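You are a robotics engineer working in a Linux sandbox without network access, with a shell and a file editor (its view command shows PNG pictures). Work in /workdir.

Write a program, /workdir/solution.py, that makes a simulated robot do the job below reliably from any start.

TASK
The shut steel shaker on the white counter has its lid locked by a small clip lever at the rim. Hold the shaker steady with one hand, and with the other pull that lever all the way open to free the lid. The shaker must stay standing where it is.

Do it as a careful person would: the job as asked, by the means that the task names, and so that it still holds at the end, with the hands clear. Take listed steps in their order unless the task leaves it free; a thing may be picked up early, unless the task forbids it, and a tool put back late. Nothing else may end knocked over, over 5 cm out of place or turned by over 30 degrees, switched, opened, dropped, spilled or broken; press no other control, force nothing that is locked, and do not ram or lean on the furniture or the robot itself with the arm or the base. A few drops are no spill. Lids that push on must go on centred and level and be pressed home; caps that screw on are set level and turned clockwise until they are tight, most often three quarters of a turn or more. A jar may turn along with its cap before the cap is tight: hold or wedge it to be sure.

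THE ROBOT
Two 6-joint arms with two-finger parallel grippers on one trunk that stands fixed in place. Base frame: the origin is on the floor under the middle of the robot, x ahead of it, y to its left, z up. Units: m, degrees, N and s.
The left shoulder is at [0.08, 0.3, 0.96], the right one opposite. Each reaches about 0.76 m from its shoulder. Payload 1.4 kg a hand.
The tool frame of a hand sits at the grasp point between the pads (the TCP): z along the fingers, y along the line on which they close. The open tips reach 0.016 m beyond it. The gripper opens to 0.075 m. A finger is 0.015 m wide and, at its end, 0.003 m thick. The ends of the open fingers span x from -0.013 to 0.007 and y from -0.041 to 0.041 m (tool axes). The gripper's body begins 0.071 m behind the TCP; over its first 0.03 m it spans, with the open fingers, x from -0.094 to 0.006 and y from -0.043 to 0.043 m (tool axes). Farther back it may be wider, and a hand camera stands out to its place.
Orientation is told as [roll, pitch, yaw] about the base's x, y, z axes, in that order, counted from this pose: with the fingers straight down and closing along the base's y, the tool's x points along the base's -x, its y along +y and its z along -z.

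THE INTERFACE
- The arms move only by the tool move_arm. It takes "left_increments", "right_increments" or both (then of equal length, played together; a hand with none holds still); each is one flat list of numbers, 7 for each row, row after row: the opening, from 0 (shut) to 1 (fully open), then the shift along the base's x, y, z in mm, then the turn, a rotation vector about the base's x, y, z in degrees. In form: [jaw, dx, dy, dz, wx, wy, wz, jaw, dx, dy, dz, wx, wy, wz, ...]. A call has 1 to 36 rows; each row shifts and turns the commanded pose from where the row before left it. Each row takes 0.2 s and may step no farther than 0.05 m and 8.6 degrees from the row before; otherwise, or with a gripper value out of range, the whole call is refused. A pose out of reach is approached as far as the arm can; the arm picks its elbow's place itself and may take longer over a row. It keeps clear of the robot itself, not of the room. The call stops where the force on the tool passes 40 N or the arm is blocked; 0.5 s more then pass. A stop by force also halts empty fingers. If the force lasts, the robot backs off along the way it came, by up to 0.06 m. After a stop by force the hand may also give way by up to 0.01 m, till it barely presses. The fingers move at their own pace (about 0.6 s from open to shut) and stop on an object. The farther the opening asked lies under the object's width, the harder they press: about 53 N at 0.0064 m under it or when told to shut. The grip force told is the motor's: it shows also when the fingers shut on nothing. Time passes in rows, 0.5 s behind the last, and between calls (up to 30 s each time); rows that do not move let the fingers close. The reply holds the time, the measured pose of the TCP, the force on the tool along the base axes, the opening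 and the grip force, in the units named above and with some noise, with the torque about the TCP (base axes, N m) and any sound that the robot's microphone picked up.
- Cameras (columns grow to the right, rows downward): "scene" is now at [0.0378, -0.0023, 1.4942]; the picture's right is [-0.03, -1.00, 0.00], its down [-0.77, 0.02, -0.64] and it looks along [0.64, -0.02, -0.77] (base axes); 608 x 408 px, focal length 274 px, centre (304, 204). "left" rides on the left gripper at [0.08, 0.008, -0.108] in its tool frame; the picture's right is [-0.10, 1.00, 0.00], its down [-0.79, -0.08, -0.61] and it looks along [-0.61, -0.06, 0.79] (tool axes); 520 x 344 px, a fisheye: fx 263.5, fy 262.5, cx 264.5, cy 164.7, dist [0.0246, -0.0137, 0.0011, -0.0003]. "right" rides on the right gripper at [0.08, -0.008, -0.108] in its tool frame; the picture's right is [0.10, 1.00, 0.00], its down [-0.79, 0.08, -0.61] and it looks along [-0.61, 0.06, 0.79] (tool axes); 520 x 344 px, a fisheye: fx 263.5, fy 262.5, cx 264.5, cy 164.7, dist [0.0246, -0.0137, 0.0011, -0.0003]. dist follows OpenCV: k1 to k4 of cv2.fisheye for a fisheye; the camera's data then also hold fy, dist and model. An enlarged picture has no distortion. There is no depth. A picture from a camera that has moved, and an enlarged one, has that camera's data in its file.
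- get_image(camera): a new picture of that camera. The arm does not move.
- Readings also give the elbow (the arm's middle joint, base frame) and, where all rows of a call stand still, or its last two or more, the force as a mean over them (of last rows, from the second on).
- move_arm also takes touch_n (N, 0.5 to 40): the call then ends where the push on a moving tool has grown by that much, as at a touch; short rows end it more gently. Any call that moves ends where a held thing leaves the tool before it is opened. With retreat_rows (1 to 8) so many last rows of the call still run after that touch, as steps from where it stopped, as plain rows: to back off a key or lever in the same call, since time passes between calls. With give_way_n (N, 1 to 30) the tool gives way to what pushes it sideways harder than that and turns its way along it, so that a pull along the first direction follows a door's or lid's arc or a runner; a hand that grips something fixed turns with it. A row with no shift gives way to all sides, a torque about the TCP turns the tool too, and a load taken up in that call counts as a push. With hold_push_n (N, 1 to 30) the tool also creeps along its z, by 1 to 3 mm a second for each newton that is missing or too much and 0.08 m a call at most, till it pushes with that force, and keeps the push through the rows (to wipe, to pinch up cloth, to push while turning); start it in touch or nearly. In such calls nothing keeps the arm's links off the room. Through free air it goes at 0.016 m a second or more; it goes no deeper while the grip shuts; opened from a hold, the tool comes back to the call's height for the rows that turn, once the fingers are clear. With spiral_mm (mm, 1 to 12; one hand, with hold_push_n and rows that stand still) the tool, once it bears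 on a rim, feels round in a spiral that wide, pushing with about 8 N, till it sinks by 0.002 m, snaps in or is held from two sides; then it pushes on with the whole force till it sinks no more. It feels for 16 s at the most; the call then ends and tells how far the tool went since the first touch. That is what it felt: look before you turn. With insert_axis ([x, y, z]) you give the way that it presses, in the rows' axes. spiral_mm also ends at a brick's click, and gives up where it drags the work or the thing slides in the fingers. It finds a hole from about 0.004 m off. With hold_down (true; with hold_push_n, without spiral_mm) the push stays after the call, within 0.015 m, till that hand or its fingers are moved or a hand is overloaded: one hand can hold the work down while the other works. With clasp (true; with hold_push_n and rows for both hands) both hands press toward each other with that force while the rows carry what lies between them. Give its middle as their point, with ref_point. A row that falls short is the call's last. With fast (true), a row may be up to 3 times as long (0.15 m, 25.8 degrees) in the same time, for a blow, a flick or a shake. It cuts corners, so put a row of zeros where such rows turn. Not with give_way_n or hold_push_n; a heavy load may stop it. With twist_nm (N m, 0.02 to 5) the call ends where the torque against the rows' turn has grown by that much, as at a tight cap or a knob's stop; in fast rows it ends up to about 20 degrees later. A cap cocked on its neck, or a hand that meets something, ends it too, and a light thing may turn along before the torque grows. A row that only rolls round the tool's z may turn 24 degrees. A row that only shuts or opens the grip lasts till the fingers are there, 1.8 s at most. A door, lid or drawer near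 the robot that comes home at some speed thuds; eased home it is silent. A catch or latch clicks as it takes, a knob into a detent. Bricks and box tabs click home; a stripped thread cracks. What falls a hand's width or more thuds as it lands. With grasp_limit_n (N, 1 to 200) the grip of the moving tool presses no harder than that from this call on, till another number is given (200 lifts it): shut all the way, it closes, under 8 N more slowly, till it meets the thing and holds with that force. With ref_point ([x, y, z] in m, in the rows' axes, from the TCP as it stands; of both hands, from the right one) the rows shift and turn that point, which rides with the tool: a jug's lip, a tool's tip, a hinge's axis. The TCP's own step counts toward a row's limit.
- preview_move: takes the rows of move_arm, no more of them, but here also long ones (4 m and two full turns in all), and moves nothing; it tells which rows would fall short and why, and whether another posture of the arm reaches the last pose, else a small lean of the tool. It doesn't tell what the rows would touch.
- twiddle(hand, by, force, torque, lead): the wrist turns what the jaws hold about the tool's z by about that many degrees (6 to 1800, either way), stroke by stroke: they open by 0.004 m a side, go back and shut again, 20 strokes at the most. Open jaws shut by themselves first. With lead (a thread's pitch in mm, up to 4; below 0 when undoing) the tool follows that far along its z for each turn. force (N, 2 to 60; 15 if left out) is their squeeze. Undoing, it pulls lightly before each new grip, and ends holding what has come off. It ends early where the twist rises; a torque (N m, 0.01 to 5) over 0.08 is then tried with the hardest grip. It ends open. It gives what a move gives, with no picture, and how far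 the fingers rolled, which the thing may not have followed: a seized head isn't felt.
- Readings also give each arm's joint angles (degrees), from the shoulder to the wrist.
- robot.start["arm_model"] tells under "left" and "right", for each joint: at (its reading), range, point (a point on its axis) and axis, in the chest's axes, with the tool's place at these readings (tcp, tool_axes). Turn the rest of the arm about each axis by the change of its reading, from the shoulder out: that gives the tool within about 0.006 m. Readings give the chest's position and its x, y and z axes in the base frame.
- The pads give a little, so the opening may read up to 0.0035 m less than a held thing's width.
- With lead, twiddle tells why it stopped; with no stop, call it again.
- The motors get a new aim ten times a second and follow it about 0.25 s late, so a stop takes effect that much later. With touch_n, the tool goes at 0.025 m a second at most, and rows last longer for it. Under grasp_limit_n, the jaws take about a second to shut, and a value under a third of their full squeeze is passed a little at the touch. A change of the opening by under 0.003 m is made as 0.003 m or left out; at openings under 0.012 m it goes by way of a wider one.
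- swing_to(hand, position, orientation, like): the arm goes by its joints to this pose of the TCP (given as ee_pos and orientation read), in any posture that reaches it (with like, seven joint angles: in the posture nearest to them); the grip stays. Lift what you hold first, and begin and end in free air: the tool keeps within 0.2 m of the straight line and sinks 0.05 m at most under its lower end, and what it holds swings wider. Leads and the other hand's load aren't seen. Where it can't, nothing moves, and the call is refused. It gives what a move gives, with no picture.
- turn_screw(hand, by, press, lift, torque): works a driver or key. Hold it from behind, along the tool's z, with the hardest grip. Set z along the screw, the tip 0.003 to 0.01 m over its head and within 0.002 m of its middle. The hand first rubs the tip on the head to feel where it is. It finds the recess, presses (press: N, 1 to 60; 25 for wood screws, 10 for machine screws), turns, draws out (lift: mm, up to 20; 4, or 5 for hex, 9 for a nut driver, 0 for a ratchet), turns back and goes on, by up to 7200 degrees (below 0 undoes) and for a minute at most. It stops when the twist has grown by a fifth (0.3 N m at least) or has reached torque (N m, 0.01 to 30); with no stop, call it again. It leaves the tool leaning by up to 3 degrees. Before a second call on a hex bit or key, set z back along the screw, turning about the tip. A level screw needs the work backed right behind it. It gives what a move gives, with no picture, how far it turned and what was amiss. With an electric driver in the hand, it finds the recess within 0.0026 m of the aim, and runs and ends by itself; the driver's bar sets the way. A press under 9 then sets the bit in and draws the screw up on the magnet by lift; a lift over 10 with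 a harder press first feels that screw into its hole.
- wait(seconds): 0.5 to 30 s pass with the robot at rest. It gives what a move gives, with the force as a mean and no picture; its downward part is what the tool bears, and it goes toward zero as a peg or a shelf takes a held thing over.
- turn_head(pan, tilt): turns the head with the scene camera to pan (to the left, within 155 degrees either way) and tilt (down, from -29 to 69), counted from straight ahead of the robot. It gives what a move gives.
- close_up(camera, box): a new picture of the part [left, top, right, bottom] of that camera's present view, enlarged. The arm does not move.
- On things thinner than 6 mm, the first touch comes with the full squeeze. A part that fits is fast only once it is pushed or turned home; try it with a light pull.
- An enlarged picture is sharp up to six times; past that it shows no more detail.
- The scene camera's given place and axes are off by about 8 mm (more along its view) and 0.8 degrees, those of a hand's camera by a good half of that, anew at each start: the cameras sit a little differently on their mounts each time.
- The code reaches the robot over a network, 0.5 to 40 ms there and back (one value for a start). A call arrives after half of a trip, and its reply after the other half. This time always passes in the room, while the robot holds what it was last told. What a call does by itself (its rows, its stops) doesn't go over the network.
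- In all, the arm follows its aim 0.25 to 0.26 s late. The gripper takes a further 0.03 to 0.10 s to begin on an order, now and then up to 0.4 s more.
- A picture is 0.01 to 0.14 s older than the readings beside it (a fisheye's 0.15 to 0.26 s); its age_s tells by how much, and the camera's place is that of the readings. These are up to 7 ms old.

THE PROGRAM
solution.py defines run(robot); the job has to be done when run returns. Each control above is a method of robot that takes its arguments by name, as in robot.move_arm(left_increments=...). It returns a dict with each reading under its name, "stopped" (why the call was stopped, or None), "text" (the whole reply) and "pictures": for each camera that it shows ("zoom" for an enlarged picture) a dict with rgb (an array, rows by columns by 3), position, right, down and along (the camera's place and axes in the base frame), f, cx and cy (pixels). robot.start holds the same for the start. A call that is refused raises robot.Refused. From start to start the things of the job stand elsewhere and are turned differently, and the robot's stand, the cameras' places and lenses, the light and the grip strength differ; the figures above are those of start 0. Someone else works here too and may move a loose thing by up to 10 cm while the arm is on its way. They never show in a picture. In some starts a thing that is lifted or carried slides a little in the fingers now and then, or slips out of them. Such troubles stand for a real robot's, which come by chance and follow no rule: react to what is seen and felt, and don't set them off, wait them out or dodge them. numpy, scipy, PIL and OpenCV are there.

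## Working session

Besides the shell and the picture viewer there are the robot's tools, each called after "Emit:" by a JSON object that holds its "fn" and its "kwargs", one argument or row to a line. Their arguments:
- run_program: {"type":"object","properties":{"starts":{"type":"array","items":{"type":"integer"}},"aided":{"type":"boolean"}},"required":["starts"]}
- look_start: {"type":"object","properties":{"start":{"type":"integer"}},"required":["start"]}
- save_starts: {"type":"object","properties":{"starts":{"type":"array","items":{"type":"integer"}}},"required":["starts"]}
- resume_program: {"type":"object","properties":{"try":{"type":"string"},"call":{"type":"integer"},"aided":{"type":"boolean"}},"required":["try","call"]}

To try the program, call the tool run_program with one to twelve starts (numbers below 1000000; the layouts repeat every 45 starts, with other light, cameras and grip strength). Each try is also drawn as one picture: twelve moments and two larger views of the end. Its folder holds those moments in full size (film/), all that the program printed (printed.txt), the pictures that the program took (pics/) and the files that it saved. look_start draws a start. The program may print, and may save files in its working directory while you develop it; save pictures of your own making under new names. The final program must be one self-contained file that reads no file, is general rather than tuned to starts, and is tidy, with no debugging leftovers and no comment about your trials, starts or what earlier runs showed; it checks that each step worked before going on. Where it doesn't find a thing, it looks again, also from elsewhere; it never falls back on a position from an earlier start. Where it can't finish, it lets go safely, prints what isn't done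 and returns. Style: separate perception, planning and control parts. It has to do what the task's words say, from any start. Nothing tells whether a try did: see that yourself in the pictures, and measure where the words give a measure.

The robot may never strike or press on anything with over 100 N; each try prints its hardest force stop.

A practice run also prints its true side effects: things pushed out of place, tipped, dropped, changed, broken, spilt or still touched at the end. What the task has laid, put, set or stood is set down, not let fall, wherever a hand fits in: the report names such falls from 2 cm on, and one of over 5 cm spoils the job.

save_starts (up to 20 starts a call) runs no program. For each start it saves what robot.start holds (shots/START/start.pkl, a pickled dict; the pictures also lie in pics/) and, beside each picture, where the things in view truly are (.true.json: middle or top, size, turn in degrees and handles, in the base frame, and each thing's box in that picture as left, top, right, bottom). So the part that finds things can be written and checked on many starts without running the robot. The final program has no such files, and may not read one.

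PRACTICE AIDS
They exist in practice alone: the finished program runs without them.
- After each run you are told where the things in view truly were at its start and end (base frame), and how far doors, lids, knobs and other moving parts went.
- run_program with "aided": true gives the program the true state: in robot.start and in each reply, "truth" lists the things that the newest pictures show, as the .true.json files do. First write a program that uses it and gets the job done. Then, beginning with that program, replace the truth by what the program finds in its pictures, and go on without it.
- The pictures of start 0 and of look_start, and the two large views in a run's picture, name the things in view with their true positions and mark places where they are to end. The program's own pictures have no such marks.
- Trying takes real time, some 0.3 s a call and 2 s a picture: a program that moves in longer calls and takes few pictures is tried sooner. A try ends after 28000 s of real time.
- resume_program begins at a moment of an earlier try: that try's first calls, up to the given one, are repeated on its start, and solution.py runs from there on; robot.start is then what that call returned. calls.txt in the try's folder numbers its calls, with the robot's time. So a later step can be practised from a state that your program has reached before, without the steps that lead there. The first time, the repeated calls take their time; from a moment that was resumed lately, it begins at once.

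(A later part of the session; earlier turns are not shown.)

```bash
cd /workdir/dev; cat b_percept.py c_percept2.py
```

```text
# ---------------------------------------------------------------------------
# Perception: the shaker's outline is matched to the edges in a picture
# ---------------------------------------------------------------------------

@dataclass(frozen=True)
class Edges:
    """Points on edges, with the edges' directions, weights and parts."""
    points: np.ndarray
    tangents: np.ndarray
    weights: np.ndarray
    parts: np.ndarray

    @staticmethod
    def join(pieces):
        return Edges(*(np.concatenate(field) for field in
                       zip(*((e.points, e.tangents, e.weights, e.parts) for e in pieces))))

    @staticmethod
    def line(start, end, spacing, weight=1.0, part=BODY):
        span = np.subtract(end, start)
        n = max(1, round(norm(span) / spacing))
        return Edges(start + np.outer((np.arange(n) + 0.5) / n, span),
                     np.tile(unit(span), (n, 1)), np.full(n, weight), np.full(n, part))

    @staticmethod
    def circle(radius, height, spacing, weight):
        n = int(2 * np.pi * radius / spacing)
        angles = np.arange(n) * 2 * np.pi / n
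        outward = np.c_[np.cos(angles), np.sin(angles), np.zeros(n)]
        return Edges(radius * outward + height * EZ, np.cross(EZ, outward),
                     np.full(n, weight), np.full(n, BODY))

    def where(self, keep):
        return Edges(self.points[keep], self.tangents[keep], self.weights[keep], self.parts[keep])

    def weighted(self, factors):
        return Edges(self.points, self.tangents, self.weights * factors, self.parts)

    def placed(self, pose):
        return Edges(pose.apply(self.points), self.tangents @ pose.R.T, self.weights, self.parts)


def box_edges(part, corners, eye):
    """The edges of a box that face the eye; silhouettes weigh more than creases."""
    facing = np.array([eye < corners[0], eye > corners[1]], int)
    pieces = []
    for k, a, b in product(range(3), (0, 1), (0, 1)):
        i, j = (k + 1) % 3, (k + 2) % 3
        faces = facing[a, i] + facing[b, j]
        if faces:
            ends = corners.copy()
            ends[:, i], ends[:, j] = corners[a, i], corners[b, j]
            pieces.append(Edges.line(*ends, 0.003, 1.0 / faces, part))
    return Edges.join(pieces)


def unhidden(starts, rays, boxes):
    """Which rays leave the shaker without passing through it."""
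    free = np.ones(len(starts), bool)
    a = (rays[:, :2] ** 2).sum(1)
    b = (starts[:, :2] * rays[:, :2]).sum(1)
    for radius, bottom, top in SOLID_DISCS:
        root = np.sqrt(np.maximum(b * b - a * ((starts[:, :2] ** 2).sum(1) - radius ** 2), 0))
        caps = (np.array([[bottom], [top]]) - starts[:, 2]) / (rays[:, 2] + 1e-12)
        enter = np.maximum(np.maximum((-root - b) / a, caps.min(0)), 0)
        free &= np.minimum((root - b) / a, caps.max(0)) <= enter
    for _, pose, corners in boxes:
        inner = corners + np.array([[1e-4], [-1e-4]])
        sides = (inner[:, None] - pose.inverse().apply(starts)) / (rays @ pose.R + 1e-12)
        free &= sides.max(0).min(1) <= np.maximum(sides.min(0).max(1), 0)
    return free


def outline(eye, lever=0.0, parts=(BODY, LEVER, FITTING)):
    """The shaker's edges that show from `eye`, all in the shaker's frame."""
    pieces = [Edges.circle(FOOT_RADIUS, FOOT_HEIGHT, 0.005, 1.5),
              Edges.circle(RIM_RADIUS, RIM_TOP, 0.004, 1.3),
              Edges.circle(RIM_RADIUS, RIM_BOTTOM, 0.005, 0.5)]
    graze = np.degrees(np.arccos(min(1.0, WALL_RADIUS / norm(eye[:2]))))
    for side in (-1, 1):
        foot = rot((bearing(eye) + side * graze) * EZ) @ (WALL_RADIUS * EX)
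        pieces.append(Edges.line(foot + 0.006 * EZ, foot + RIM_BOTTOM * EZ, 0.004, 1.5))
    boxes = [(part, lever_motion(lever) if part == LEVER else standing(np.zeros(3), turn),
              np.array(corners)) for part, turn, *corners in BOXES if part in parts]
    pieces += [box_edges(part, corners, pose.inverse().apply(eye)).placed(pose)
               for part, pose, corners in boxes]
    edges = Edges.join(pieces)
    rays = unit(eye - edges.points)
    edges = edges.weighted(np.linalg.norm(np.cross(edges.tangents, rays), axis=1))
    return edges.where(unhidden(edges.points + 0.0004 * rays, rays, boxes))


class View:
    """A picture with its camera, and its edge strength for each edge direction."""
    DIRECTIONS = 12

    def __init__(self, picture, eye_shift=0.0):
        self.picture = picture
        self.eye = np.asarray(picture["position"], float) + eye_shift
        self.axes = orthonormal([picture[name] for name in ("right", "down", "along")])
        self.focal = np.array([picture["f"], picture.get("fy", picture["f"])])
        self.centre = np.array([picture["cx"], picture["cy"]]) - 0.5
        self.size = np.array(picture["rgb"].shape[1::-1])

    def project(self, points):
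        local = (points - self.eye) @ self.axes
        if self.picture.get("model") == "fisheye":
            off_axis = np.linalg.norm(local[..., :2], axis=-1, keepdims=True) + 1e-12
            angle = np.arctan2(off_axis, local[..., 2:])
            scale = angle * np.polyval([*self.picture["dist"][::-1], 1.0], angle ** 2) / off_axis
        else:
            scale = 1.0 / np.maximum(local[..., 2:], 1e-3)
        return self.centre + self.focal * local[..., :2] * scale

    def ray(self, pixel):
        """The direction in which a pixel of an undistorted picture looks."""
        return unit(self.axes @ np.append((pixel - self.centre) / self.focal, 1.0))

    def box_round(self, centre, radius):
        """The part of the picture that shows a ball; None if it shows little of it."""
        middle, half = self.project(centre), radius * self.focal / norm(centre - self.eye)
        low, high = np.maximum(middle - half, 0), np.minimum(middle + half, self.size)
        return [int(v) for v in (*low, *high)] if (high - low > 0.5 * half).all() else None

    def inside(self, pixels):
        return ((pixels >= 1) & (pixels < self.size - 2)).all(-1)

    def trace(self, points, tangents):
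        """Pixels, normals and direction indices of edge points."""
        pixels = self.project(points)
        along = unit(self.project(points + 1e-4 * tangents) - pixels)
        normals = along[..., ::-1] * (-1, 1)
        turns = np.arctan2(normals[..., 1], normals[..., 0]) / np.pi
        return pixels, normals, np.round(turns * self.DIRECTIONS).astype(int) % self.DIRECTIONS

    @cached_property
    def log_image(self):
        return cv2.GaussianBlur(np.log(self.picture["rgb"].astype(np.float32) + 25), (0, 0), 0.8)

    @cached_property
    def strength(self):
        y, x = np.mgrid[-6:7, -6:7]
        slopes = []
        for angle in np.arange(self.DIRECTIONS) * np.pi / self.DIRECTIONS:
            across = x * np.cos(angle) + y * np.sin(angle)
            along = y * np.cos(angle) - x * np.sin(angle)
            kernel = across * np.exp(-0.5 * ((across / 0.8) ** 2 + (along / 2.2) ** 2))
            slope = cv2.filter2D(self.log_image, -1, kernel / (kernel * across).sum())
            slopes.append(np.sqrt((slope ** 2).mean(2)))
        slopes = np.array(slopes)
        grain = max(0.008, 3 * float(np.median(slopes[:, ::4, ::4])))
        clutter = np.array([cv2.GaussianBlur(slope, (0, 0), 4) for slope in slopes])
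        edge = np.maximum(slopes - np.roll(slopes, self.DIRECTIONS // 2, axis=0), 0)
        return edge / (edge + grain + clutter)

    def contrast(self, blur):
        """Edge strength above that of the surroundings, spread over `blur` pixels."""
        return np.array([cv2.GaussianBlur(layer, (0, 0), blur) - cv2.GaussianBlur(layer, (0, 0), 8)
                         for layer in self.strength])

    @cached_property
    def fine(self):
        return self.contrast(0.5)

    @cached_property
    def broad(self):
        return self.contrast(2.0)

    def sample(self, layers, pixels, directions):
        inside = self.inside(pixels)
        pixels = pixels * inside[..., None]
        whole = pixels.astype(int)
        (i, j), (u, v) = np.moveaxis(whole, -1, 0), np.moveaxis(pixels - whole, -1, 0)
        upper = layers[directions, j, i] * (1 - u) + layers[directions, j, i + 1] * u
        lower = layers[directions, j + 1, i] * (1 - u) + layers[directions, j + 1, i + 1] * u
        return inside * (upper * (1 - v) + lower * v)

    def support(self, edges, layers):
        """The mean contrast under those edges that fall within the picture."""
        pixels, _, directions = self.trace(edges.points, edges.tangents)
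        shown = max(edges.weights @ self.inside(pixels), 0.5 * edges.weights.sum(), 1e-9)
        return float(edges.weights @ self.sample(layers, pixels, directions) / shown)


def best_shift(layers, pixels, layer_of, weights, reach, stride=1):
    """The shift of all pixels, up to `reach`, with the greatest weighted sum of the layers."""
    padded = np.pad(layers[:, ::stride, ::stride], ((0, 0),) + ((2 * (reach // stride),) * 2,) * 2)
    r = reach // stride
    total = np.zeros((2 * r + 1, 2 * r + 1), np.float32)
    for (x, y), k, weight in zip(np.round(pixels / stride).astype(int) + r, layer_of, weights):
        if 0 <= x < padded.shape[2] - 2 * r and 0 <= y < padded.shape[1] - 2 * r:
            total += np.float32(weight) * padded[k, y:y + 2 * r + 1, x:x + 2 * r + 1]
    row, column = np.unravel_index(total.argmax(), total.shape)
    return total[row, column] / np.abs(weights).sum(), stride * np.array([column - r, row - r])


class Matcher:
    """Fits the shaker's pose to one view."""

    def __init__(self, view, lever=0.0, parts=(BODY, LEVER, FITTING)):
        self.view, self.lever, self.parts = view, lever, parts

    def edges(self, pose):
        return outline(pose.inverse().apply(self.view.eye), self.lever, self.parts)

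    def score(self, pose):
        return self.view.support(self.edges(pose).placed(pose), self.view.fine)

    def refine(self, pose, widths=((6, 5, 4, 3), (3, 2, 2, 1.5), (1.5, 1, 1, 1))):
        """Draws the outline onto the nearest edges, looking ever less far for them."""
        view = self.view
        damping = np.diag(np.repeat([0.01, 0.1], 3) ** -2.0)
        for stage in widths:
            shape = self.edges(pose)
            for width in stage:
                edges, middle = shape.placed(pose), pose.apply(UPPER_MIDDLE)
                pixels, normals, directions = view.trace(edges.points, edges.tangents)
                offsets = np.linspace(-2.5, 2.5, 21)
                probes = pixels[:, None] + normals[:, None] * width * offsets[:, None]
                pull = view.sample(view.strength, probes, directions[:, None]) ** 2
                pull *= np.exp(-0.5 * offsets ** 2)
                mass = pull.sum(1) + 1e-9
                weights = edges.weights * mass / (mass + 0.3)
                moved = view.project(edges.points + 1e-4 * np.eye(3)[:, None]) - pixels
                slope = (moved * normals).sum(-1).T / (1e-4 * width)
                jacobian = np.c_[slope, np.cross(edges.points - middle, slope)]
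                step = 1.4 * np.linalg.solve(jacobian.T @ (jacobian * weights[:, None]) + damping,
                                             jacobian.T @ (weights * (pull @ offsets) / mass))
                pose = pose.turned(np.degrees(step[3:]), middle).shifted(step[:3])
        return pose

    def varied(self, pose, about, scale, roll=0.0, yaw=0.0, nod=0.0):
        """The pose changed so that the point `about` keeps its place in the picture."""
        sight = about - self.view.eye
        turn = roll * unit(sight) + yaw * pose.R[:, 2] + nod * unit(np.cross(sight, EZ))
        return pose.turned(turn, about).shifted((scale - 1) * sight)

    def slide(self, pose, reach):
        """Swings the pose round the eye to where its outline is best supported."""
        view, edges = self.view, self.edges(pose).placed(pose)
        pixels, _, directions = view.trace(edges.points, edges.tangents)
        score, shift = best_shift(view.broad, pixels, directions, edges.weights, reach, 2)
        middle = view.project(pose.apply(UPPER_MIDDLE))
        swing = np.cross(view.ray(middle), view.ray(middle + shift))
        return score, pose.turned(np.degrees(swing), view.eye)

    def search(self, guess, reach, scales, rolls, hops):
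        """The best fit round a guess: a sweep, then hops out of false optima."""
        middle = guess.apply(UPPER_MIDDLE)
        seeds = sorted((self.slide(self.varied(guess, middle, scale, roll), reach)
                        for scale in scales for roll in rolls), key=lambda seed: -seed[0])
        best = max((self.refine(pose) for _, pose in seeds[:5]), key=self.score)
        random = np.random.default_rng(0)
        for _ in range(hops):
            points = best.apply(self.edges(best).points)
            points = points[self.view.inside(self.view.project(points))]
            if not len(points):
                break
            trials = [self.varied(best, random.choice(points), random.normal(1, 0.04),
                                  *random.normal(0, (1.5, 3.5, 3.5))) for _ in range(3)]
            _, seed = max((self.slide(trial, 16) for trial in trials), key=lambda seed: seed[0])
            best = max(best, self.refine(seed), key=self.score)
        return best


def likely_places(view, count=3):
    """Places on the counter where a wide picture may show the shaker, best first."""
    grid = np.mgrid[0.25:0.95:0.005, -0.55:0.55:0.005].reshape(2, -1).T
    places = np.c_[grid, np.full(len(grid), COUNTER_HEIGHT)]
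    shape = outline(np.array([0.55, 0.0, view.eye[2] - COUNTER_HEIGHT]), parts=(BODY,))
    shape = shape.where(slice(None, None, 2))
    layers, scores = view.contrast(1.0), []
    for batch in np.array_split(places, 16):
        facing = unit((view.eye - batch) * (1, 1, 0))
        frames = np.stack([facing, np.cross(EZ, facing), np.tile(EZ, (len(batch), 1))], axis=1)
        pixels, _, directions = view.trace(batch[:, None] + shape.points @ frames,
                                           shape.tangents @ frames)
        scores.append(view.sample(layers, pixels, directions) @ shape.weights)
    scores, found = np.concatenate(scores), []
    for _ in range(count):
        found.append(places[scores.argmax()])
        scores[np.linalg.norm(places - found[-1], axis=1) < 0.06] = -np.inf
    return found


def lever_angle(view, pose):
    """How far the lever stands open, and how well the picture supports that."""
    eye, scores = pose.inverse().apply(view.eye), {}
    for angle in np.arange(-3.0, LEVER_TRAVEL + 6, 0.5):
        edges = outline(eye, angle)
        scores[angle] = view.support(edges.where(edges.parts == LEVER).placed(pose), view.fine)
    return max(scores.items(), key=lambda item: item[1])


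def fit_anew(view, place):
    """The pose of a shaker that stands near `place`, turned any way, and the fit's score."""
    pose = Matcher(view, parts=(BODY,)).search(standing(place, 0.0), 70, (0.95, 1, 1.05), (0,), 2)
    matcher = Matcher(view, parts=(BODY, FITTING))
    turns = [pose @ standing(np.zeros(3), turn) for turn in range(0, 360, 3)]
    scores = np.array([view.support(matcher.edges(turn).placed(turn), view.broad) for turn in turns])
    peaks = np.flatnonzero((scores >= np.roll(scores, 1)) & (scores >= np.roll(scores, -1)))
    pose = max((matcher.refine(turns[k]) for k in peaks[np.argsort(-scores[peaks])][:4]),
               key=matcher.score)
    return pose, matcher.score(pose)


def on_counter(pose, eye):
    """A fitted pose, slid along the line of sight till it stands upright on the counter."""
    middle = pose.apply(0.09 * EZ)
    middle = eye + (middle - eye) * (COUNTER_HEIGHT + 0.09 - eye[2]) / (middle[2] - eye[2])
    return standing(middle - 0.09 * EZ, bearing(pose.R[:, 0]))


def track(view, guess, lever, wide, lever_moved):
    """The shaker's pose and lever angle in a view from close by, and the fit's score."""
    matcher = Matcher(view, lever, (BODY, FITTING) if lever_moved else (BODY, LEVER, FITTING))
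    if wide:
        pose = matcher.search(guess, 130, np.linspace(0.88, 1.12, 7), (-6, -3, 0, 3, 6), 10)
    else:
        pose = matcher.search(guess, 50, (0.96, 1, 1.04), (0,), 6)
    if lever_moved:
        matcher = Matcher(view, lever_angle(view, pose)[0])
        pose = matcher.refine(pose)
        lever = lever_angle(view, pose)[0]
    return pose, lever, matcher.score(pose)


FINGER_CORNER = np.array([0.0055, 0.0393, 0.0152])  # tool frame, jaws fully open
FINGER_OUTLINE = np.array([
    (-0.0160, 0.0375, 0.0028), (-0.0024, 0.0375, 0.0150), (0.0047, 0.0375, 0.0150),
    FINGER_CORNER, (0.0056, 0.0401, 0.0150), (0.0085, 0.0434, -0.0160)])


def camera_error(view, hand):
    """Where a hand's camera truly sits less where it is told to, in the tool frame.

    The dark, open fingertips serve as marks. None if they do not show clearly.
    """
    grey = view.log_image.mean(2)
    slopes = np.array([cv2.Sobel(grey, cv2.CV_32F, 1, 0), cv2.Sobel(grey, cv2.CV_32F, 0, 1)]) / 8
    slopes /= np.linalg.norm(slopes, axis=0) + 0.03
    corners, rays = [], []
    for side in (-1, 1):
        path = FINGER_OUTLINE * (1, side, 1)
        edges = Edges.join([Edges.line(a, b, 0.0005) for a, b in zip(path, path[1:])]).placed(hand)
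        pixels, normals, _ = view.trace(edges.points, edges.tangents)
        normals *= np.sign(((pixels - pixels.mean(0)) * normals).sum())
        score, shift = best_shift(slopes, np.repeat(pixels, 2, axis=0), (0, 1) * len(pixels),
                                  normals.ravel(), round(0.13 * view.focal[0]))
        if score < 0.3:
            return None
        corners.append(hand.apply(FINGER_CORNER * (1, side, 1)))
        rays.append(view.ray(view.project(corners[-1]) + shift))
    across = [np.eye(3) - np.outer(ray, ray) for ray in rays]
    eye = np.linalg.solve(sum(across), sum(a @ corner for a, corner in zip(across, corners)))
    misfit = max(norm(a @ (corner - eye)) for a, corner in zip(across, corners))
    return hand.R.T @ (eye - view.eye) if misfit < 0.0015 and norm(eye - view.eye) < 0.025 else None
```

```bash
cd /workdir/dev; cat d_plan.py e_control.py
```

```text
# ---------------------------------------------------------------------------
# Planning
# ---------------------------------------------------------------------------

JOINT_STIFFNESS = np.array([80.0, 80.0, 80.0, 10.0, 10.0, 10.0])  # N m per radian
JOINT_MARGIN = 4.0
REACH_MARGIN = 0.008
JAW_TRAVEL = 0.075
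FINGERTIP = 0.015  # beyond the TCP
FINGER_BALLS = (  # x, y beyond the pad, z and radius, in the tool frame
    (0.0, 0.002, 0.008, 0.008), (-0.006, 0.005, -0.02, 0.017), (-0.008, 0.010, -0.05, 0.021),
    (-0.045, 0.005, -0.055, 0.02), (-0.08, 0.002, -0.062, 0.016))
HAND_BALLS = (  # rail, motor, wrist, camera
    *((x, y, -0.08, 0.027) for x in (-0.018, -0.07) for y in (-0.024, 0.024)),
    (-0.044, 0.0, -0.12, 0.035), (-0.044, 0.0, -0.17, 0.05), (-0.044, 0.0, -0.24, 0.055),
    (0.035, 0.0, -0.115, 0.012), (0.08, 0.0, -0.115, 0.018))
HAND_CLEARANCE = 0.008
COUNTER_CLEARANCE = 0.02
ROUTE_CLEARANCE = 0.07

LOOKOUT_DISTANCES = (0.11, 0.09, 0.07, 0.05)
NEAR = 0.02

HOLD_PLACES = (55, 62, 70, 78, 85, 92, 100)
HOLD_SLANTS = (0, -10, -20, 10, 20)
HOLD_DIPS = (8, 12, 16, 20, 25)
HOLD_ROLL = 90.0

PINCH_OPENING = 0.03
PINCH_POINT = np.array([0.066, 0.0, 0.162])
PINCH_DEPTH = 0.016
CATCH_RADIUS = 0.056  # fingertips farther in would close on the lid's catch
FIRST_DIPS = (10, 14, 6, 18, 2, 22, 26)
LATER_DIPS = (20, 25, 30, 35, 15, 10, 5)
DETENT_PASSED = 5.0
FIRST_SWING = 20.0
OVERSWING = 4.0


class Kinematics:
    """One arm's joints, from the model that the robot gives. Angles in degrees."""

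    def __init__(self, start, side):
        model = start["arm_model"][side]
        chest = Pose(orthonormal(start["chest axes"]), np.array(start["chest position"]))
        self.driven = np.linalg.norm(model["axis"], axis=1) > 0.5
        self.rest = np.array(model["at"])[self.driven]
        self.low, self.high = np.array(model["range"])[self.driven].T
        self.points = chest.apply(model["point"])[self.driven]
        self.axes = unit(np.array(model["axis"])[self.driven]) @ chest.R.T
        self.tool = chest @ Pose(orthonormal(model["tool_axes"]), np.array(model["tcp"]))

    def forward(self, angles):
        """The tool's pose and its Jacobian (per radian)."""
        motion, points, axes = IDENTITY, [], []
        for point, axis, change in zip(self.points, self.axes, angles - self.rest):
            points.append(motion.apply(point))
            axes.append(motion.R @ axis)
            motion = motion @ IDENTITY.turned(change * axis, point)
        tool = motion @ self.tool
        return tool, np.c_[np.cross(axes, tool.p - points), axes].T

    def solve(self, target, angles=None, margin=0.0):
        """Joint angles for a pose, `margin` inside their ranges; None if there are none."""
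        angles = self.rest if angles is None else angles
        weights = np.repeat([1.0, 0.25], 3)
        for _ in range(40):
            angles = np.clip(angles, self.low + margin, self.high - margin)
            tool, jacobian = self.forward(angles)
            shift, turn = tool.step_to(target)
            error, jacobian = weights * np.r_[shift, np.radians(turn)], weights[:, None] * jacobian
            if norm(error) < 1e-4:
                return angles
            step = jacobian.T @ np.linalg.solve(jacobian @ jacobian.T + 1e-4 * np.eye(6), error)
            angles = angles + np.degrees(step) / max(1.0, np.abs(step).max() / 0.4)
        return None

    def loaded(self, angles, force):
        """What the soft joints must be told so that, at `angles`, the tool exerts this force."""
        return angles + np.degrees(self.forward(angles)[1][:3].T @ force / JOINT_STIFFNESS)


def hand_spheres(hands, opening):
    """Centres and radii of balls that cover a hand in each of these poses."""
    balls = np.array([(x, side * (opening / 2 + y), z, radius) for side in (-1, 1)
                      for x, y, z, radius in FINGER_BALLS] + list(HAND_BALLS))
    return np.vstack([np.c_[hand.apply(balls[:, :3]), balls[:, 3]] for hand in hands])


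def gap_between(one, other):
    distances = np.linalg.norm(one[:, None, :3] - other[None, :, :3], axis=-1)
    return float((distances - one[:, None, 3] - other[None, :, 3]).min())


def gap_to_shaker(balls):
    """The least distance from balls, given in the shaker's frame, to it and its fittings."""
    outside = np.c_[np.hypot(balls[:, 0], balls[:, 1]) - OVERALL_RADIUS, balls[:, 2] - LID_TOP]
    return float((np.linalg.norm(np.maximum(outside, 0), axis=1) - balls[:, 3]).min())


def pinch_pose(lever, dip):
    """A hand whose fingertips cover the sides of the lever's tab and plate, but not the lid."""
    hand = hand_pose(lever_motion(lever).apply(PINCH_POINT), 180.0, dip)
    depth = min(PINCH_DEPTH, (hand.p[0] - CATCH_RADIUS) / np.cos(np.radians(dip)))
    return hand.backed(FINGERTIP - depth)


def hold_pose(place, slant, dip, roll):
    """An open hand with one fingertip on the wall at bearing `place`, the other on the lid."""
    lower = rot(place * EZ) @ (WALL_RADIUS * EX)
    hand = hand_pose(lower, place + 180.0 + slant, dip, roll)
    span = JAW_TRAVEL * hand.R[:, 1] * np.sign(hand.R[2, 1])
    upper = lower + span
    lift = np.interp(norm(upper[:2]), *LID_PROFILE) - upper[2]
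    return hand.shifted(span / 2 + lift * EZ).backed(FINGERTIP)


def ready_pose(side, swing=0.0):
    """A hand high over the counter's edge, out of the head's line of sight."""
    return hand_pose((0.36, 0.34 * SIDES[side], 1.14), (10 + swing) * SIDES[side], 60.0)


@dataclass(frozen=True)
class Stroke:
    """One grip on the lever, in the shaker's frame, and how far the wrist can swing it."""
    pinch: Pose
    swing: float


@dataclass(frozen=True)
class Plan:
    """Which hand does what. Poses are in the shaker's frame."""
    holder: str
    puller: str
    hold: Pose
    lookouts: dict


class Planner:
    """Chooses hand poses. `frames` tells for each arm where it finds the shaker."""

    def __init__(self, kinematics, frames):
        self.kinematics, self.frames = kinematics, frames

    def angles(self, side, hand):
        return self.kinematics[side].solve(self.frames[side] @ hand, margin=JOINT_MARGIN)

    def feasible(self, side, hand):
        balls = hand_spheres([hand], PINCH_OPENING)
        return ((balls[:, 2] - balls[:, 3]).min() > COUNTER_CLEARANCE
                and self.angles(side, hand) is not None)

    def stroke(self, side, lever):
        """The best grip on the lever at this opening, or None."""
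        wanted = FIRST_SWING if lever < DETENT_PASSED else LEVER_TRAVEL + OVERSWING - lever
        strokes = []
        for dip in FIRST_DIPS if lever < DETENT_PASSED else LATER_DIPS:
            pinch, swing = pinch_pose(lever, dip), 0.0
            if not (self.feasible(side, pinch) and self.feasible(side, pinch.backed(NEAR))):
                continue
            while swing < wanted and self.feasible(side, lever_motion(swing + 4) @ pinch):
                swing += 4
            strokes.append(Stroke(pinch, min(swing, wanted)))
            if swing >= wanted:
                break
        best = max(strokes, key=lambda stroke: stroke.swing, default=None)
        return best if best and best.swing >= min(wanted, 8) else None

    def lookout(self, side, hand):
        """A pose well back from `hand`, from which its camera sees the shaker, or None."""
        for distance, rise in product(LOOKOUT_DISTANCES, (0, 10, 20)):
            pose = hand.turned(rise * unit(np.cross(EZ, hand.R[:, 2])), hand.p).backed(distance)
            if self.feasible(side, pose):
                return pose
        return None

    def route(self, side, start, goal):
        """Joint angles that lead from `start` to `goal`, round or over the shaker if need be."""
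        kinematics, to_shaker = self.kinematics[side], self.frames[side].inverse()

        def gap(stations):
            hands = [to_shaker @ kinematics.forward(angles)[0] for a, b in
                     zip([start, *stations], stations) for angles in np.linspace(a, b, 12)]
            return gap_to_shaker(hand_spheres(hands, JAW_TRAVEL))

        def raised(angles, height):
            return kinematics.solve(kinematics.forward(angles)[0].shifted(height * EZ), angles)

        routes = [[goal]] + [[raised(start, height), raised(goal, height), goal]
                             for height in (0.05, 0.1, 0.15)]
        routes = [route for route in routes if all(angles is not None for angles in route)]
        enough = min(ROUTE_CLEARANCE, gap([start]), gap_to_shaker(
            hand_spheres([to_shaker @ kinematics.forward(goal)[0]], JAW_TRAVEL))) - 0.01
        return max(routes, key=lambda route: min(gap(route), enough))

    def holds(self, side):
        """Holds that this arm reaches and that leave room for the other hand, with their costs."""
        turn = -SIDES[side]
        other_hand = hand_spheres([pinch_pose(lever, dip).backed(distance) for lever, dip, distance
                                   in product((0, 25, 50), (-10, 10, 30), (0, 0.04, 0.08, 0.12))],
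                                  PINCH_OPENING)
        choices = sorted((abs(dip - 25) + abs(slant) + 0.3 * abs(place - 85), place, slant, dip)
                         for place, slant, dip in product(HOLD_PLACES, HOLD_SLANTS, HOLD_DIPS))
        for cost, place, slant, dip in choices:
            hold = hold_pose(turn * place, turn * slant, dip, turn * HOLD_ROLL)
            balls = hand_spheres([hold.backed(d) for d in (0, 0.04, 0.08)], JAW_TRAVEL)
            if gap_between(balls, other_hand) < HAND_CLEARANCE:
                continue
            angles = self.angles(side, hold)
            if angles is not None and self.angles(side, hold.backed(-REACH_MARGIN)) is not None:
                yield cost, hold

    def plan(self, lever, pullers=tuple(SIDES)):
        """The best way to share the work, or None if the shaker is out of reach."""
        plans = []
        for puller in pullers:
            holder = next(side for side in SIDES if side != puller)
            stroke = self.stroke(puller, lever)
            front = stroke and self.lookout(puller, stroke.pinch)
            for cost, hold in self.holds(holder) if front else ():
                if flank := self.lookout(holder, hold):
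                    plans.append((cost, Plan(holder, puller, hold, {holder: flank, puller: front})))
                    break
        return min(plans, key=lambda item: item[0])[1] if plans else None


# ---------------------------------------------------------------------------
# Control
# ---------------------------------------------------------------------------

MAX_ROWS = 36
TRAVEL, CREEP = (0.03, 6.0), (0.005, 2.0)  # greatest shift and turn of a row
FINGERTIP_BOX = [140, 80, 390, 220]


class Setback(Exception):
    """A step did not work: the hands have to let go and begin again."""


class Arm:
    """One arm's readings, what it was last told, and how it and its camera err."""

    def __init__(self, start, side):
        self.side, self.kinematics = side, Kinematics(start, side)
        self.read(start)
        self.command, self.jaw = self.pose, 1.0
        self.first_pose, self.first_view = self.pose, View(start["pictures"][side])
        self.camera_error = np.zeros(3)
        self.lags = np.zeros((2, 6))  # by how much each joint trails when it falls, and rises

    def read(self, reply):
        turn = Rotation.from_euler("xyz", reply[f"{self.side}_orientation"], degrees=True)
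        self.pose = Pose(turn.as_matrix() @ FINGERS_DOWN, np.array(reply[f"{self.side}_ee_pos"]))
        self.force = np.array(reply[f"{self.side}_contact_force"])
        self.opening = reply[f"{self.side}_opening"]
        self.angles = np.array(reply[f"{self.side}_joint angles"])[self.kinematics.driven]
        self.angles = self.angles_for(self.pose, self.angles)

    def angles_for(self, pose, otherwise=None):
        angles = self.kinematics.solve(pose, self.angles)
        if angles is None and otherwise is None:
            raise Setback(f"the {self.side} arm cannot reach far enough")
        return otherwise if angles is None else angles

    @property
    def told(self):
        return self.angles_for(self.command, self.angles)

    def learn_lags(self, before):
        lag, change = self.told - self.angles, self.angles - before
        self.lags = np.where([change < -0.15, change > 0.15], lag, self.lags)

    def aim(self, goal):
        """What to tell the joints so that they come to rest at `goal` in spite of friction."""
        error, told = goal - self.angles, self.told
        way = np.sign(error) * (np.abs(error) > 0.04)
        play = way * (np.where(way > 0, self.lags[1], self.lags[0]) - (told - self.angles))
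        return told + np.abs(way) * error + way * np.clip(play, 0.0, 1.5)

    def poses_along(self, stations, pace):
        """Tool poses, one a row, that lead evenly through these joint angles."""
        fine, last = [], self.told
        for station in stations:
            count = max(1, int(np.abs(station - last).max() / (pace[1] / 16)))
            fine += [self.kinematics.forward(angles)[0]
                     for angles in np.linspace(last, station, count + 1)[1:]]
            last = station
        poses = [self.command]
        for pose, following in zip(fine, fine[1:]):
            shift, turn = poses[-1].step_to(following)
            if norm(shift) > pace[0] or norm(turn) > pace[1]:
                poses.append(pose)
        return poses[1:] + fine[-1:]

    def row_to(self, pose):
        shift, turn = self.command.step_to(pose)
        self.command = pose
        return [float(value) for value in (self.jaw, *(1000 * shift), *turn)]


class Body:
    """The robot's motions and cameras."""

    def __init__(self, robot):
        self.robot = robot
        self.arms = {side: Arm(robot.start, side) for side in SIDES}

    def play(self, paths, rest=0, **options):
        """Leads arms along lists of poses, then lets them rest for some rows."""
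        count = max(map(len, paths.values())) + rest
        for first in range(0, count, MAX_ROWS):
            rows = range(first, min(count, first + MAX_ROWS))
            increments = {f"{arm.side}_increments":
                          [v for k in rows for v in arm.row_to(path[min(k, len(path) - 1)])]
                          for arm, path in paths.items()}
            reply = self.robot.move_arm(**increments, **options)
            for arm in self.arms.values():
                arm.read(reply)
                if reply["stopped"]:
                    arm.command = arm.pose
            if reply["stopped"]:
                raise Setback(reply["stopped"])

    def drive(self, routes, pace, rest=0):
        """Leads arms through lists of joint angles."""
        self.play({arm: arm.poses_along(route, pace) for arm, route in routes.items()}, rest)

    def glide(self, targets, pace):
        """Leads free hands in straight lines, with no regard to their lag."""
        self.play({arm: straight_line(arm.command, target, pace) for arm, target in targets.items()})

    def settle(self, arm, target, tolerance, pace=CREEP):
        """Brings a free hand to within `tolerance` of a pose, along each of its axes."""
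        goal = arm.angles_for(target)
        for _ in range(10):
            if within(arm.pose, target, tolerance):
                break
            before = arm.angles
            self.drive({arm: [arm.aim(goal)]}, pace, rest=1)
            arm.learn_lags(before)

    def set_jaws(self, arm, opening, squeeze=200):
        arm.jaw = opening / JAW_TRAVEL
        self.play({arm: [arm.command]}, rest=3, grasp_limit_n=squeeze)

    def calibrate(self, arm):
        """Finds where the hand's camera truly sits; False if its fingertips do not show."""
        picture = self.robot.close_up(camera=arm.side, box=FINGERTIP_BOX)["pictures"]["zoom"]
        error = camera_error(View(picture), arm.pose)
        if error is not None:
            arm.camera_error = error
        return error is not None

    def scene_view(self):
        return View(self.robot.get_image(camera="scene")["pictures"]["scene"])

    def close_up(self, camera, box, eye_shift=0.0):
        if box is None:
            raise Setback(f"the shaker is outside the view of the {camera} camera")
        return View(self.robot.close_up(camera=camera, box=box)["pictures"]["zoom"], eye_shift)

    def hand_view(self, arm, centre, radius):
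        centre = (arm.first_pose @ arm.pose.inverse()).apply(centre)
        return self.close_up(arm.side, arm.first_view.box_round(centre, radius),
                             arm.pose.R @ arm.camera_error)
```

```bash
cd /workdir/dev; cat f_job.py harness.py; cat ../runs/017_start0/printed.txt
```

```text
# ---------------------------------------------------------------------------
# The job
# ---------------------------------------------------------------------------

ATTEMPTS = 5
GRIPS = 8
HEAD_TURNS = ((0, 45), (20, 48), (-20, 48), (0, 60))
SCENE_SCORE, HAND_SCORE = 0.16, 0.13  # least scores of a fit that is to be believed
COARSE, FINE = (0.004, 0.003, 0.003), (0.0025, 0.0015, 0.0008)  # tolerances along the tool's axes
PRESS = 7.0  # N on the lid
LEAN = 0.002  # how far the holding hand is told to go into the wall
LATER_SQUEEZE = 35  # N; a softer grip slips at the lever's stop
SWING_STEP = 12.0
LEVER_OPEN = LEVER_TRAVEL - 2.5


class Job:
    def __init__(self, robot):
        self.body = Body(robot)
        self.arms = self.body.arms
        self.frames = {}  # the shaker's pose in the terms of each arm's own readings
        self.planner = Planner({side: arm.kinematics for side, arm in self.arms.items()}, self.frames)
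        self.lever = 0.0
        self.engaged = []  # the arms that are close to the shaker

    def get_ready(self):
        """Lifts the hands over the counter and calibrates their cameras."""
        self.body.glide({arm: Pose(arm.command.R, np.array([0.28, 0.34 * SIDES[side], 1.04]))
                         for side, arm in self.arms.items()}, TRAVEL)
        pending = list(self.arms.values())
        for swing in (0, 20, -20):
            if pending:
                self.body.drive({arm: [arm.angles_for(ready_pose(arm.side, swing))]
                                 for arm in pending}, TRAVEL, rest=1)
                pending = [arm for arm in pending if not self.body.calibrate(arm)]

    def survey(self):
        """The shaker's pose and its lever's angle, as the head sees them."""
        for turn in (None, *HEAD_TURNS):
            if turn:
                self.body.robot.turn_head(pan=turn[0], tilt=turn[1])
            wide = self.body.scene_view()
            for place in likely_places(wide):
                view = self.body.close_up("scene", wide.box_round(place + 0.09 * EZ, 0.13))
                pose, score = fit_anew(view, place)
                if score > SCENE_SCORE:
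                    return on_counter(pose, view.eye), lever_angle(view, pose)[0]
        raise Setback("the shaker was not found")

    def look(self, arm, wide=False, lever_moved=False):
        """Finds the shaker anew with a hand's camera, near where that arm expects it."""
        guess = self.frames[arm.side]
        view = self.body.hand_view(arm, guess.apply(0.125 * EZ), 0.095)
        pose, self.lever, score = track(view, guess, self.lever, wide, lever_moved)
        shift = norm(pose.apply(UPPER_MIDDLE) - guess.apply(UPPER_MIDDLE))
        if score < HAND_SCORE or shift > (0.05 if wide else 0.02):
            raise Setback(f"the {arm.side} hand does not see the shaker where it was")
        self.frames[arm.side] = pose

    def place(self, arm, hand, tolerance, pace=CREEP):
        self.body.settle(arm, self.frames[arm.side] @ hand, tolerance, pace)

    def make_plan(self, pullers=tuple(SIDES)):
        plan = self.planner.plan(self.lever, pullers)
        if plan is None:
            raise Setback("the shaker is out of reach")
        return plan

    def approach(self, shaker):
        """Brings both hands to where they see the shaker, and plans by what they see."""
        self.frames.update(dict.fromkeys(SIDES, shaker))
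        plan = self.make_plan()
        self.arms[plan.puller].jaw = PINCH_OPENING / JAW_TRAVEL
        self.body.drive({arm: self.planner.route(side, arm.angles, arm.angles_for(shaker @ plan.lookouts[side]))
                         for side, arm in self.arms.items()}, TRAVEL, rest=1)
        for arm in self.arms.values():
            self.look(arm, wide=True)
        return self.make_plan([plan.puller])

    def hold(self, arm, hand):
        """Sets one fingertip against the wall and presses the other on the lid."""
        self.engaged.append(arm)
        hover = hand.shifted(0.005 * EZ)
        for distance, pace in ((0.05, TRAVEL), (NEAR, CREEP)):
            self.place(arm, hover.backed(distance), COARSE, pace)
            self.look(arm)
        self.place(arm, hover.backed(0.002), (0.002, 0.002, 0.001))
        self.look(arm)
        inward = unit(hand.R[:, 2] * (1, 1, 0))
        goal = arm.angles_for(self.frames[arm.side] @ hand.shifted(LEAN * inward))
        self.body.drive({arm: [arm.kinematics.loaded(arm.aim(goal), -PRESS * EZ)]}, (0.008, 2.0), rest=2)
        self.look(arm)

    def pinch(self, arm, depth):
        """Closes the jaws on the lever's sides; returns the stroke that is possible from there."""
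        stroke = self.planner.stroke(arm.side, self.lever)
        if stroke is None:
            raise Setback("the lever is out of reach")
        self.place(arm, stroke.pinch.backed(NEAR), COARSE, (0.01, 5.0))
        self.look(arm)
        hand = stroke.pinch.backed(-depth)
        for _ in range(2):
            self.place(arm, hand, FINE)
            self.look(arm)
            if within(arm.pose, self.frames[arm.side] @ hand, 1.5 * np.array(FINE)):
                break
        self.body.set_jaws(arm, 0.0, 200 if self.lever < DETENT_PASSED else LATER_SQUEEZE)
        return stroke

    def swing(self, arm, angle):
        """Turns the hand, and the lever with it, about the lever's pivot."""
        frame = self.frames[arm.side]
        hand = frame.inverse() @ arm.pose
        route = [arm.aim(arm.angles_for(frame @ lever_motion(part) @ hand))
                 for part in np.linspace(0, angle, 2 + int(angle / 3))[1:]]
        self.body.drive({arm: route}, CREEP, rest=2)
        self.look(arm, lever_moved=True)

    def let_go_of_lever(self, arm):
        self.body.set_jaws(arm, PINCH_OPENING)
        self.body.settle(arm, arm.pose.backed(NEAR), (0.01, 0.01, 0.01))

    def open_lever(self, arm):
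        """Grips and swings, again and again, till the lever stands at its stop."""
        self.engaged.append(arm)
        self.place(arm, self.planner.stroke(arm.side, self.lever).pinch.backed(0.055), COARSE, TRAVEL)
        self.look(arm)
        depth = 0.0
        for _ in range(GRIPS):
            stroke = self.pinch(arm, depth)
            if arm.opening > LEVER_WIDTH + 0.0025:
                depth -= 0.0015
            elif arm.opening > LEVER_WIDTH - 0.004:
                steps = int(np.ceil(stroke.swing / SWING_STEP))
                for _ in range(steps):
                    before = self.lever
                    self.swing(arm, stroke.swing / steps)
                    if self.lever < before + 0.3 * stroke.swing / steps:
                        break
                depth = depth + 0.001 if self.lever < DETENT_PASSED else 0.0
            self.let_go_of_lever(arm)
            self.look(arm, lever_moved=True)
            if self.lever >= LEVER_OPEN:
                return
        raise Setback("the lever does not open")

    def withdraw(self):
        """Lets go, the lever first, and takes both hands well away."""
        while self.engaged:
            arm = self.engaged.pop()
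            if arm.jaw < 1:
                self.body.set_jaws(arm, PINCH_OPENING)
            else:
                lifted = arm.angles_for(arm.pose.shifted(0.006 * EZ).backed(0.002), arm.angles)
                self.body.drive({arm: [lifted + arm.lags.mean(0)]}, (0.008, 2.0), rest=1)
            for distance, pace in ((NEAR, CREEP), (0.04, TRAVEL)):
                self.body.settle(arm, arm.pose.backed(distance), (0.01, 0.01, 0.01), pace)
        self.body.drive({arm: self.planner.route(side, arm.angles, arm.angles_for(ready_pose(side)))
                         for side, arm in self.arms.items()}, TRAVEL, rest=1)

    def run(self):
        self.get_ready()
        shaker, _ = self.survey()
        plan = self.approach(shaker)
        self.hold(self.arms[plan.holder], plan.hold)
        self.open_lever(self.arms[plan.puller])
        self.withdraw()
        print(self.survey())


def run(robot):
    Job(robot).run()


# ======================= development harness (not part of the final file)
import pickle as _pk
np.set_printoptions(precision=1,suppress=True,linewidth=220)
_ST={'truth':None,'n':0,'clock':0,'log':[],'first':None,'maxtilt':0,'maxshift':0}
def _tr():
    t=_ST['truth']
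    if not t: return ''
    b=[x for x in t if 'yaw' in x];c=[x for x in t if x['name'].endswith('clip')]
    o=''
    if b:
        b=b[0];_ST['first']=_ST['first'] or b;f=_ST['first']
        o+=f" T:d={((np.array(b['centre'])-f['centre'])*1e3).round().astype(int)} yaw{wrap(b['yaw']-f['yaw']):+.0f} tilt{b['tilt']}"
    if c: o+=f" lev={c[0]['now']}"
    return o
class _Proxy:
    def __init__(s,r): s._r=r;s.start=r.start;s.Refused=r.Refused;_ST['truth']=r.start.get('truth');_tr()
    def __getattr__(s,k):
        def f(**kw):
            r=getattr(s._r,k)(**kw);_ST['n']+=1
            if r.get('truth'):
                _ST['truth']=r['truth']
                for b in r['truth']:
                    if 'tilt' in b: _ST['maxtilt']=max(_ST['maxtilt'],b['tilt'])
            _ST['clock']=r.get('clock',_ST['clock'])
            if k=='move_arm':
                ex=[l for l in r['text'].split('\n') if not l.startswith(('left_','right_','clock','chest','head','left joints','right joints','stops so far'))]
                if ex: print('   !!',ex)
            return r
        return f
def _wrap(cls,name,after):
    old=getattr(cls,name)
    def new(self,*a,**k):
        n=_ST['n'];r=old(self,*a,**k);after(self,r,_ST['n']-n,*a,**k);return r
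    setattr(cls,name,new)
def _rel(job,arm):
    X=job.frames[arm.side].inverse()@arm.pose;z=X.R[:,2]
    if arm.jaw>.99:
        t=X.apply([[0,s*.0375,FINGERTIP] for s in(-1,1)]);t=t[np.argsort(t[:,2])];r=np.hypot(t[:,0],t[:,1])
        return f"wallgap {1e3*(r[0]-WALL_RADIUS):.1f} lidgap {1e3*(t[1,2]-np.interp(r[1],*LID_PROFILE)):.1f} r_u {1e3*r[1]:.0f} dip {-np.degrees(np.arcsin(z[2])):.0f} F {arm.force}"
    return f"tip {X.backed(-FINGERTIP).p*1e3} dip {-np.degrees(np.arcsin(z[2])):.0f} yaw {wrap(bearing(z)-180):.1f} roll {np.degrees(np.arcsin(X.R[2,1])):.1f} o {arm.opening}"
_track=track
def track(view,guess,lever,wide,lever_moved):
    r=_track(view,guess,lever,wide,lever_moved);_ST['last']=(r,guess,wide,lever_moved)
    _ST['log'].append(dict(n=_ST['n'],pic=view.picture,eye=view.eye,guess=(guess.R,guess.p),lever=lever,wide=wide,moved=lever_moved,fit=(r[0].R,r[0].p),got=r[1],score=r[2],truth=_ST['truth'],hands=_ST['hands']()))
    return r
def _look(job,r,n,arm,*a,**k):
    (p,l,sc),g,w,m=_ST['last']
    print(f"{_ST['n']:3d} look {arm.side[0]}{'W' if w else ' '} {sc:.2f} moved {g.inverse().apply(p.apply(UPPER_MIDDLE))*1e3-UPPER_MIDDLE*1e3} {g.R.T@g.step_to(p)[1]} {'L=%.1f'%l if m else ''} | {_rel(job,arm)} |{_tr()}")
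_wrap(Job,'look',_look)
_wrap(Body,'settle',lambda b,r,n,arm,t,tol,*a,**k: None if within(arm.pose,t,tol) else print('    settle short',n,t.inverse().apply(arm.pose.p)*1e3))
_wrap(Body,'set_jaws',lambda b,r,n,arm,*a,**k: print(f"{_ST['n']:3d} jaws {arm.side[0]} {a} -> {arm.opening}{_tr()}"))
_wrap(Body,'calibrate',lambda b,r,n,arm: print('calib',arm.side,r,arm.camera_error*1e3))
_wrap(Job,'survey',lambda j,r,n,*a: print(f"{_ST['n']:3d} survey",r[0].p*1e3,round(bearing(r[0].R[:,0])%360),r[1:],_tr()))
_wrap(Job,'make_plan',lambda j,p,n,*a: print('plan: puller',p.puller,'hold at %.0f from %.0f dip %.0f'%(bearing(p.hold.backed(-.015).p),wrap(bearing(p.hold.R[:,2])+180),-np.degrees(np.arcsin(p.hold.R[2,2])))))
_init=Job.__init__
def _newinit(self,robot):
    _init(self,robot);_ST['job']=self
    _ST['hands']=lambda:{s:(a.pose.R,a.pose.p,a.opening,self.frames[s].R,self.frames[s].p) for s,a in self.arms.items()}
Job.__init__=_newinit
_run=run
def run(robot):
    try: (experiment if 'experiment' in globals() else _run)(_Proxy(robot))
    finally:
        _pk.dump(_ST['log'],open('looks.pkl','wb'));print('END clock',_ST['clock'],'max tilt',_ST['maxtilt'],_tr())
   !! ['left hand out of reach, approached as far as the arm can: row 6 (row 6: joint 4 at its end (1 is at the shoulder); short by 0.006 m and 0.0 degrees)', 'right hand out of reach, approached as far as the arm can: row 6 (row 6: joint 4 at its end (1 is at the shoulder); short by 0.007 m and 0.0 degrees)']
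calib left True [-3.   1.   6.3]
calib right True [-2.3  2.5  3.1]
  6 survey [556.1 -88.6 900. ] 136 (np.float64(1.0),)  T:d=[0 0 0] yaw+0 tilt0 lev=0.0
plan: puller left hold at 85 from 85 dip 25
  8 look lW 0.26 moved [ -5.5 -16.7  -1.7] [-4.3 -0.3 -0.4]  | tip [166.4  13.9 174.1] dip 10 yaw -0.0 roll -4.3 o 0.03 | T:d=[0 0 0] yaw+0 tilt0 lev=0.0
  9 look rW 0.26 moved [  2.1 -18.6  -4.7] [ 0.9 -1.8 -0.1]  | wallgap 117.1 lidgap 50.0 r_u 137 dip 24 F [ 5.8 -2.   3.4] | T:d=[0 0 0] yaw+0 tilt0 lev=0.0
plan: puller left hold at 85 from 85 dip 25
 11 look r  0.25 moved [-1.7  0.9  0.3] [ 0.1 -0.   0.4]  | wallgap 44.0 lidgap 36.6 r_u 64 dip 24 F [-4.3 -1.4 -0.6] | T:d=[0 0 0] yaw+0 tilt0 lev=0.0
 13 look r  0.27 moved [-0.5  0.6  1. ] [-0.2  0.1  0.1]  | wallgap 17.3 lidgap 16.6 r_u 36 dip 25 F [-5.2 -1.  -0.3] | T:d=[0 0 0] yaw+0 tilt0 lev=0.0
 15 look r  0.27 moved [-0.2 -0.3  0.6] [ 0.2 -0.1 -0.3]  | wallgap 1.6 lidgap 5.4 r_u 20 dip 25 F [-4.6 -2.5 -1.9] | T:d=[0 1 0] yaw+0 tilt0 lev=0.0
 17 look r  0.26 moved [-1.2 -0.8 -3. ] [0.3 0.3 0.1]  | wallgap 1.7 lidgap -1.3 r_u 20 dip 26 F [-2.7 -2.9  7.9] | T:d=[1 2 0] yaw+0 tilt0 lev=0.0
 21 look l  0.29 moved [ 0.2 -3.1 -0.4] [ 0.2 -0.3 -0.1]  | tip [109.9   4.4 167.5] dip 10 yaw -0.1 roll 0.1 o 0.03 | T:d=[1 2 0] yaw+0 tilt0 lev=0.0
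 23 look l  0.28 moved [-0.1  1.6  0.4] [ 0.1 -0.2 -0. ]  | tip [ 77.   -1.8 160.9] dip 10 yaw -0.2 roll 0.1 o 0.03 | T:d=[1 2 0] yaw+0 tilt0 lev=0.0
 25 look l  0.28 moved [1.  0.2 0.8] [0.  0.4 0.1]  | tip [ 55.4  -0.4 159.6] dip 10 yaw 0.0 roll 0.1 o 0.03 | T:d=[1 2 0] yaw+0 tilt0 lev=0.0
 26 jaws l (0.0, 200) -> 0.0155 T:d=[1 2 0] yaw+0 tilt0 lev=0.4
 28 look l  0.25 moved [-0.2 -3.7 -0.7] [ 0.  -0.   1.2] L=10.0 | tip [ 59.8   0.1 160.5] dip 0 yaw -0.2 roll 0.3 o 0.0158 | T:d=[2 2 0] yaw+1 tilt0 lev=7.8
 30 look l  0.24 moved [-0.6 -0.5 -1. ] [ 0.  -0.5  0.1] L=17.5 | tip [ 65.9   0.  159.1] dip -10 yaw -0.1 roll 0.2 o 0.0158 | T:d=[2 2 0] yaw+0 tilt0 lev=17.8
 31 jaws l (0.03,) -> 0.0297 T:d=[2 2 0] yaw+0 tilt0 lev=17.9
 34 look l  0.24 moved [-0.3 -2.9  0.8] [ 0.2 -0.3  0.4] L=18.5 | tip [ 87.3   2.8 155.2] dip -11 yaw -0.7 roll 0.2 o 0.0297 | T:d=[2 2 0] yaw+0 tilt0 lev=17.9
 37 look l  0.28 moved [-0.3  5.7 -0.4] [ 0.  -0.3 -4.3]  | tip [ 79.6  -0.6 159.9] dip 29 yaw 4.3 roll 0.1 o 0.0297 | T:d=[3 2 0] yaw-1 tilt0 lev=11.7
 41 look l  0.27 moved [1.4 0.8 1.9] [-0.2  1.1 -0.5]  | tip [ 62.9  -0.4 145.8] dip 31 yaw 0.3 roll -0.2 o 0.0297 | T:d=[3 2 0] yaw-1 tilt0 lev=11.7
 46 look l  0.26 moved [-0.7 -0.8  0. ] [0.1 0.  0.2]  | tip [ 65.3   0.8 146.3] dip 31 yaw -0.3 roll -0.1 o 0.0297 | T:d=[3 2 0] yaw-1 tilt0 lev=11.7
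 47 jaws l (0.0, 35) -> 0.0155 T:d=[3 2 0] yaw-1 tilt0 lev=11.7
 49 look l  0.28 moved [-0.4 -1.1 -0.5] [-0.2 -0.1  0.4] L=23.0 | tip [ 69.4  -0.1 143.8] dip 19 yaw -0.4 roll 0.2 o 0.0155 | T:d=[3 3 0] yaw-2 tilt0 lev=23.2
 51 look l  0.27 moved [-0.2 -1.2  0. ] [-0.2  0.2 -0.2] L=34.5 | tip [ 72.4   0.1 140.5] dip 7 yaw -0.1 roll 0.1 o 0.0155 | T:d=[4 3 0] yaw-3 tilt0 lev=34.8
 53 look l  0.27 moved [-1.2 -0.8 -0.9] [0.2 0.1 0.2] L=45.0 | tip [ 75.5   0.2 136.9] dip -4 yaw -0.1 roll 0.3 o 0.0155 | T:d=[4 3 0] yaw-4 tilt0 lev=46.7
 54 jaws l (0.03,) -> 0.0297 T:d=[4 3 0] yaw-4 tilt0 lev=46.7
 56 look l  0.27 moved [ 0.3 -0.5  0.2] [-0.1 -0.2 -0.3] L=48.0 | tip [ 92.3   2.2 126.7] dip -4 yaw -0.4 roll -0.3 o 0.0297 | T:d=[4 3 0] yaw-4 tilt0 lev=46.7
 57 jaws l (0.03,) -> 0.0297 T:d=[4 3 0] yaw-4 tilt0 lev=46.8
 65 survey [560.7 -86.2 900. ] 132 (np.float64(48.5),)  T:d=[4 3 0] yaw-4 tilt0 lev=46.8
(Pose(R=array([[-0.7, -0.7,  0. ],
       [ 0.7, -0.7,  0. ],
       [ 0. ,  0. ,  1. ]]), p=array([ 0.6, -0.1,  0.9])), np.float64(48.5))
END clock 102.0 max tilt 0  T:d=[4 3 0] yaw-4 tilt0 lev=46.8
```

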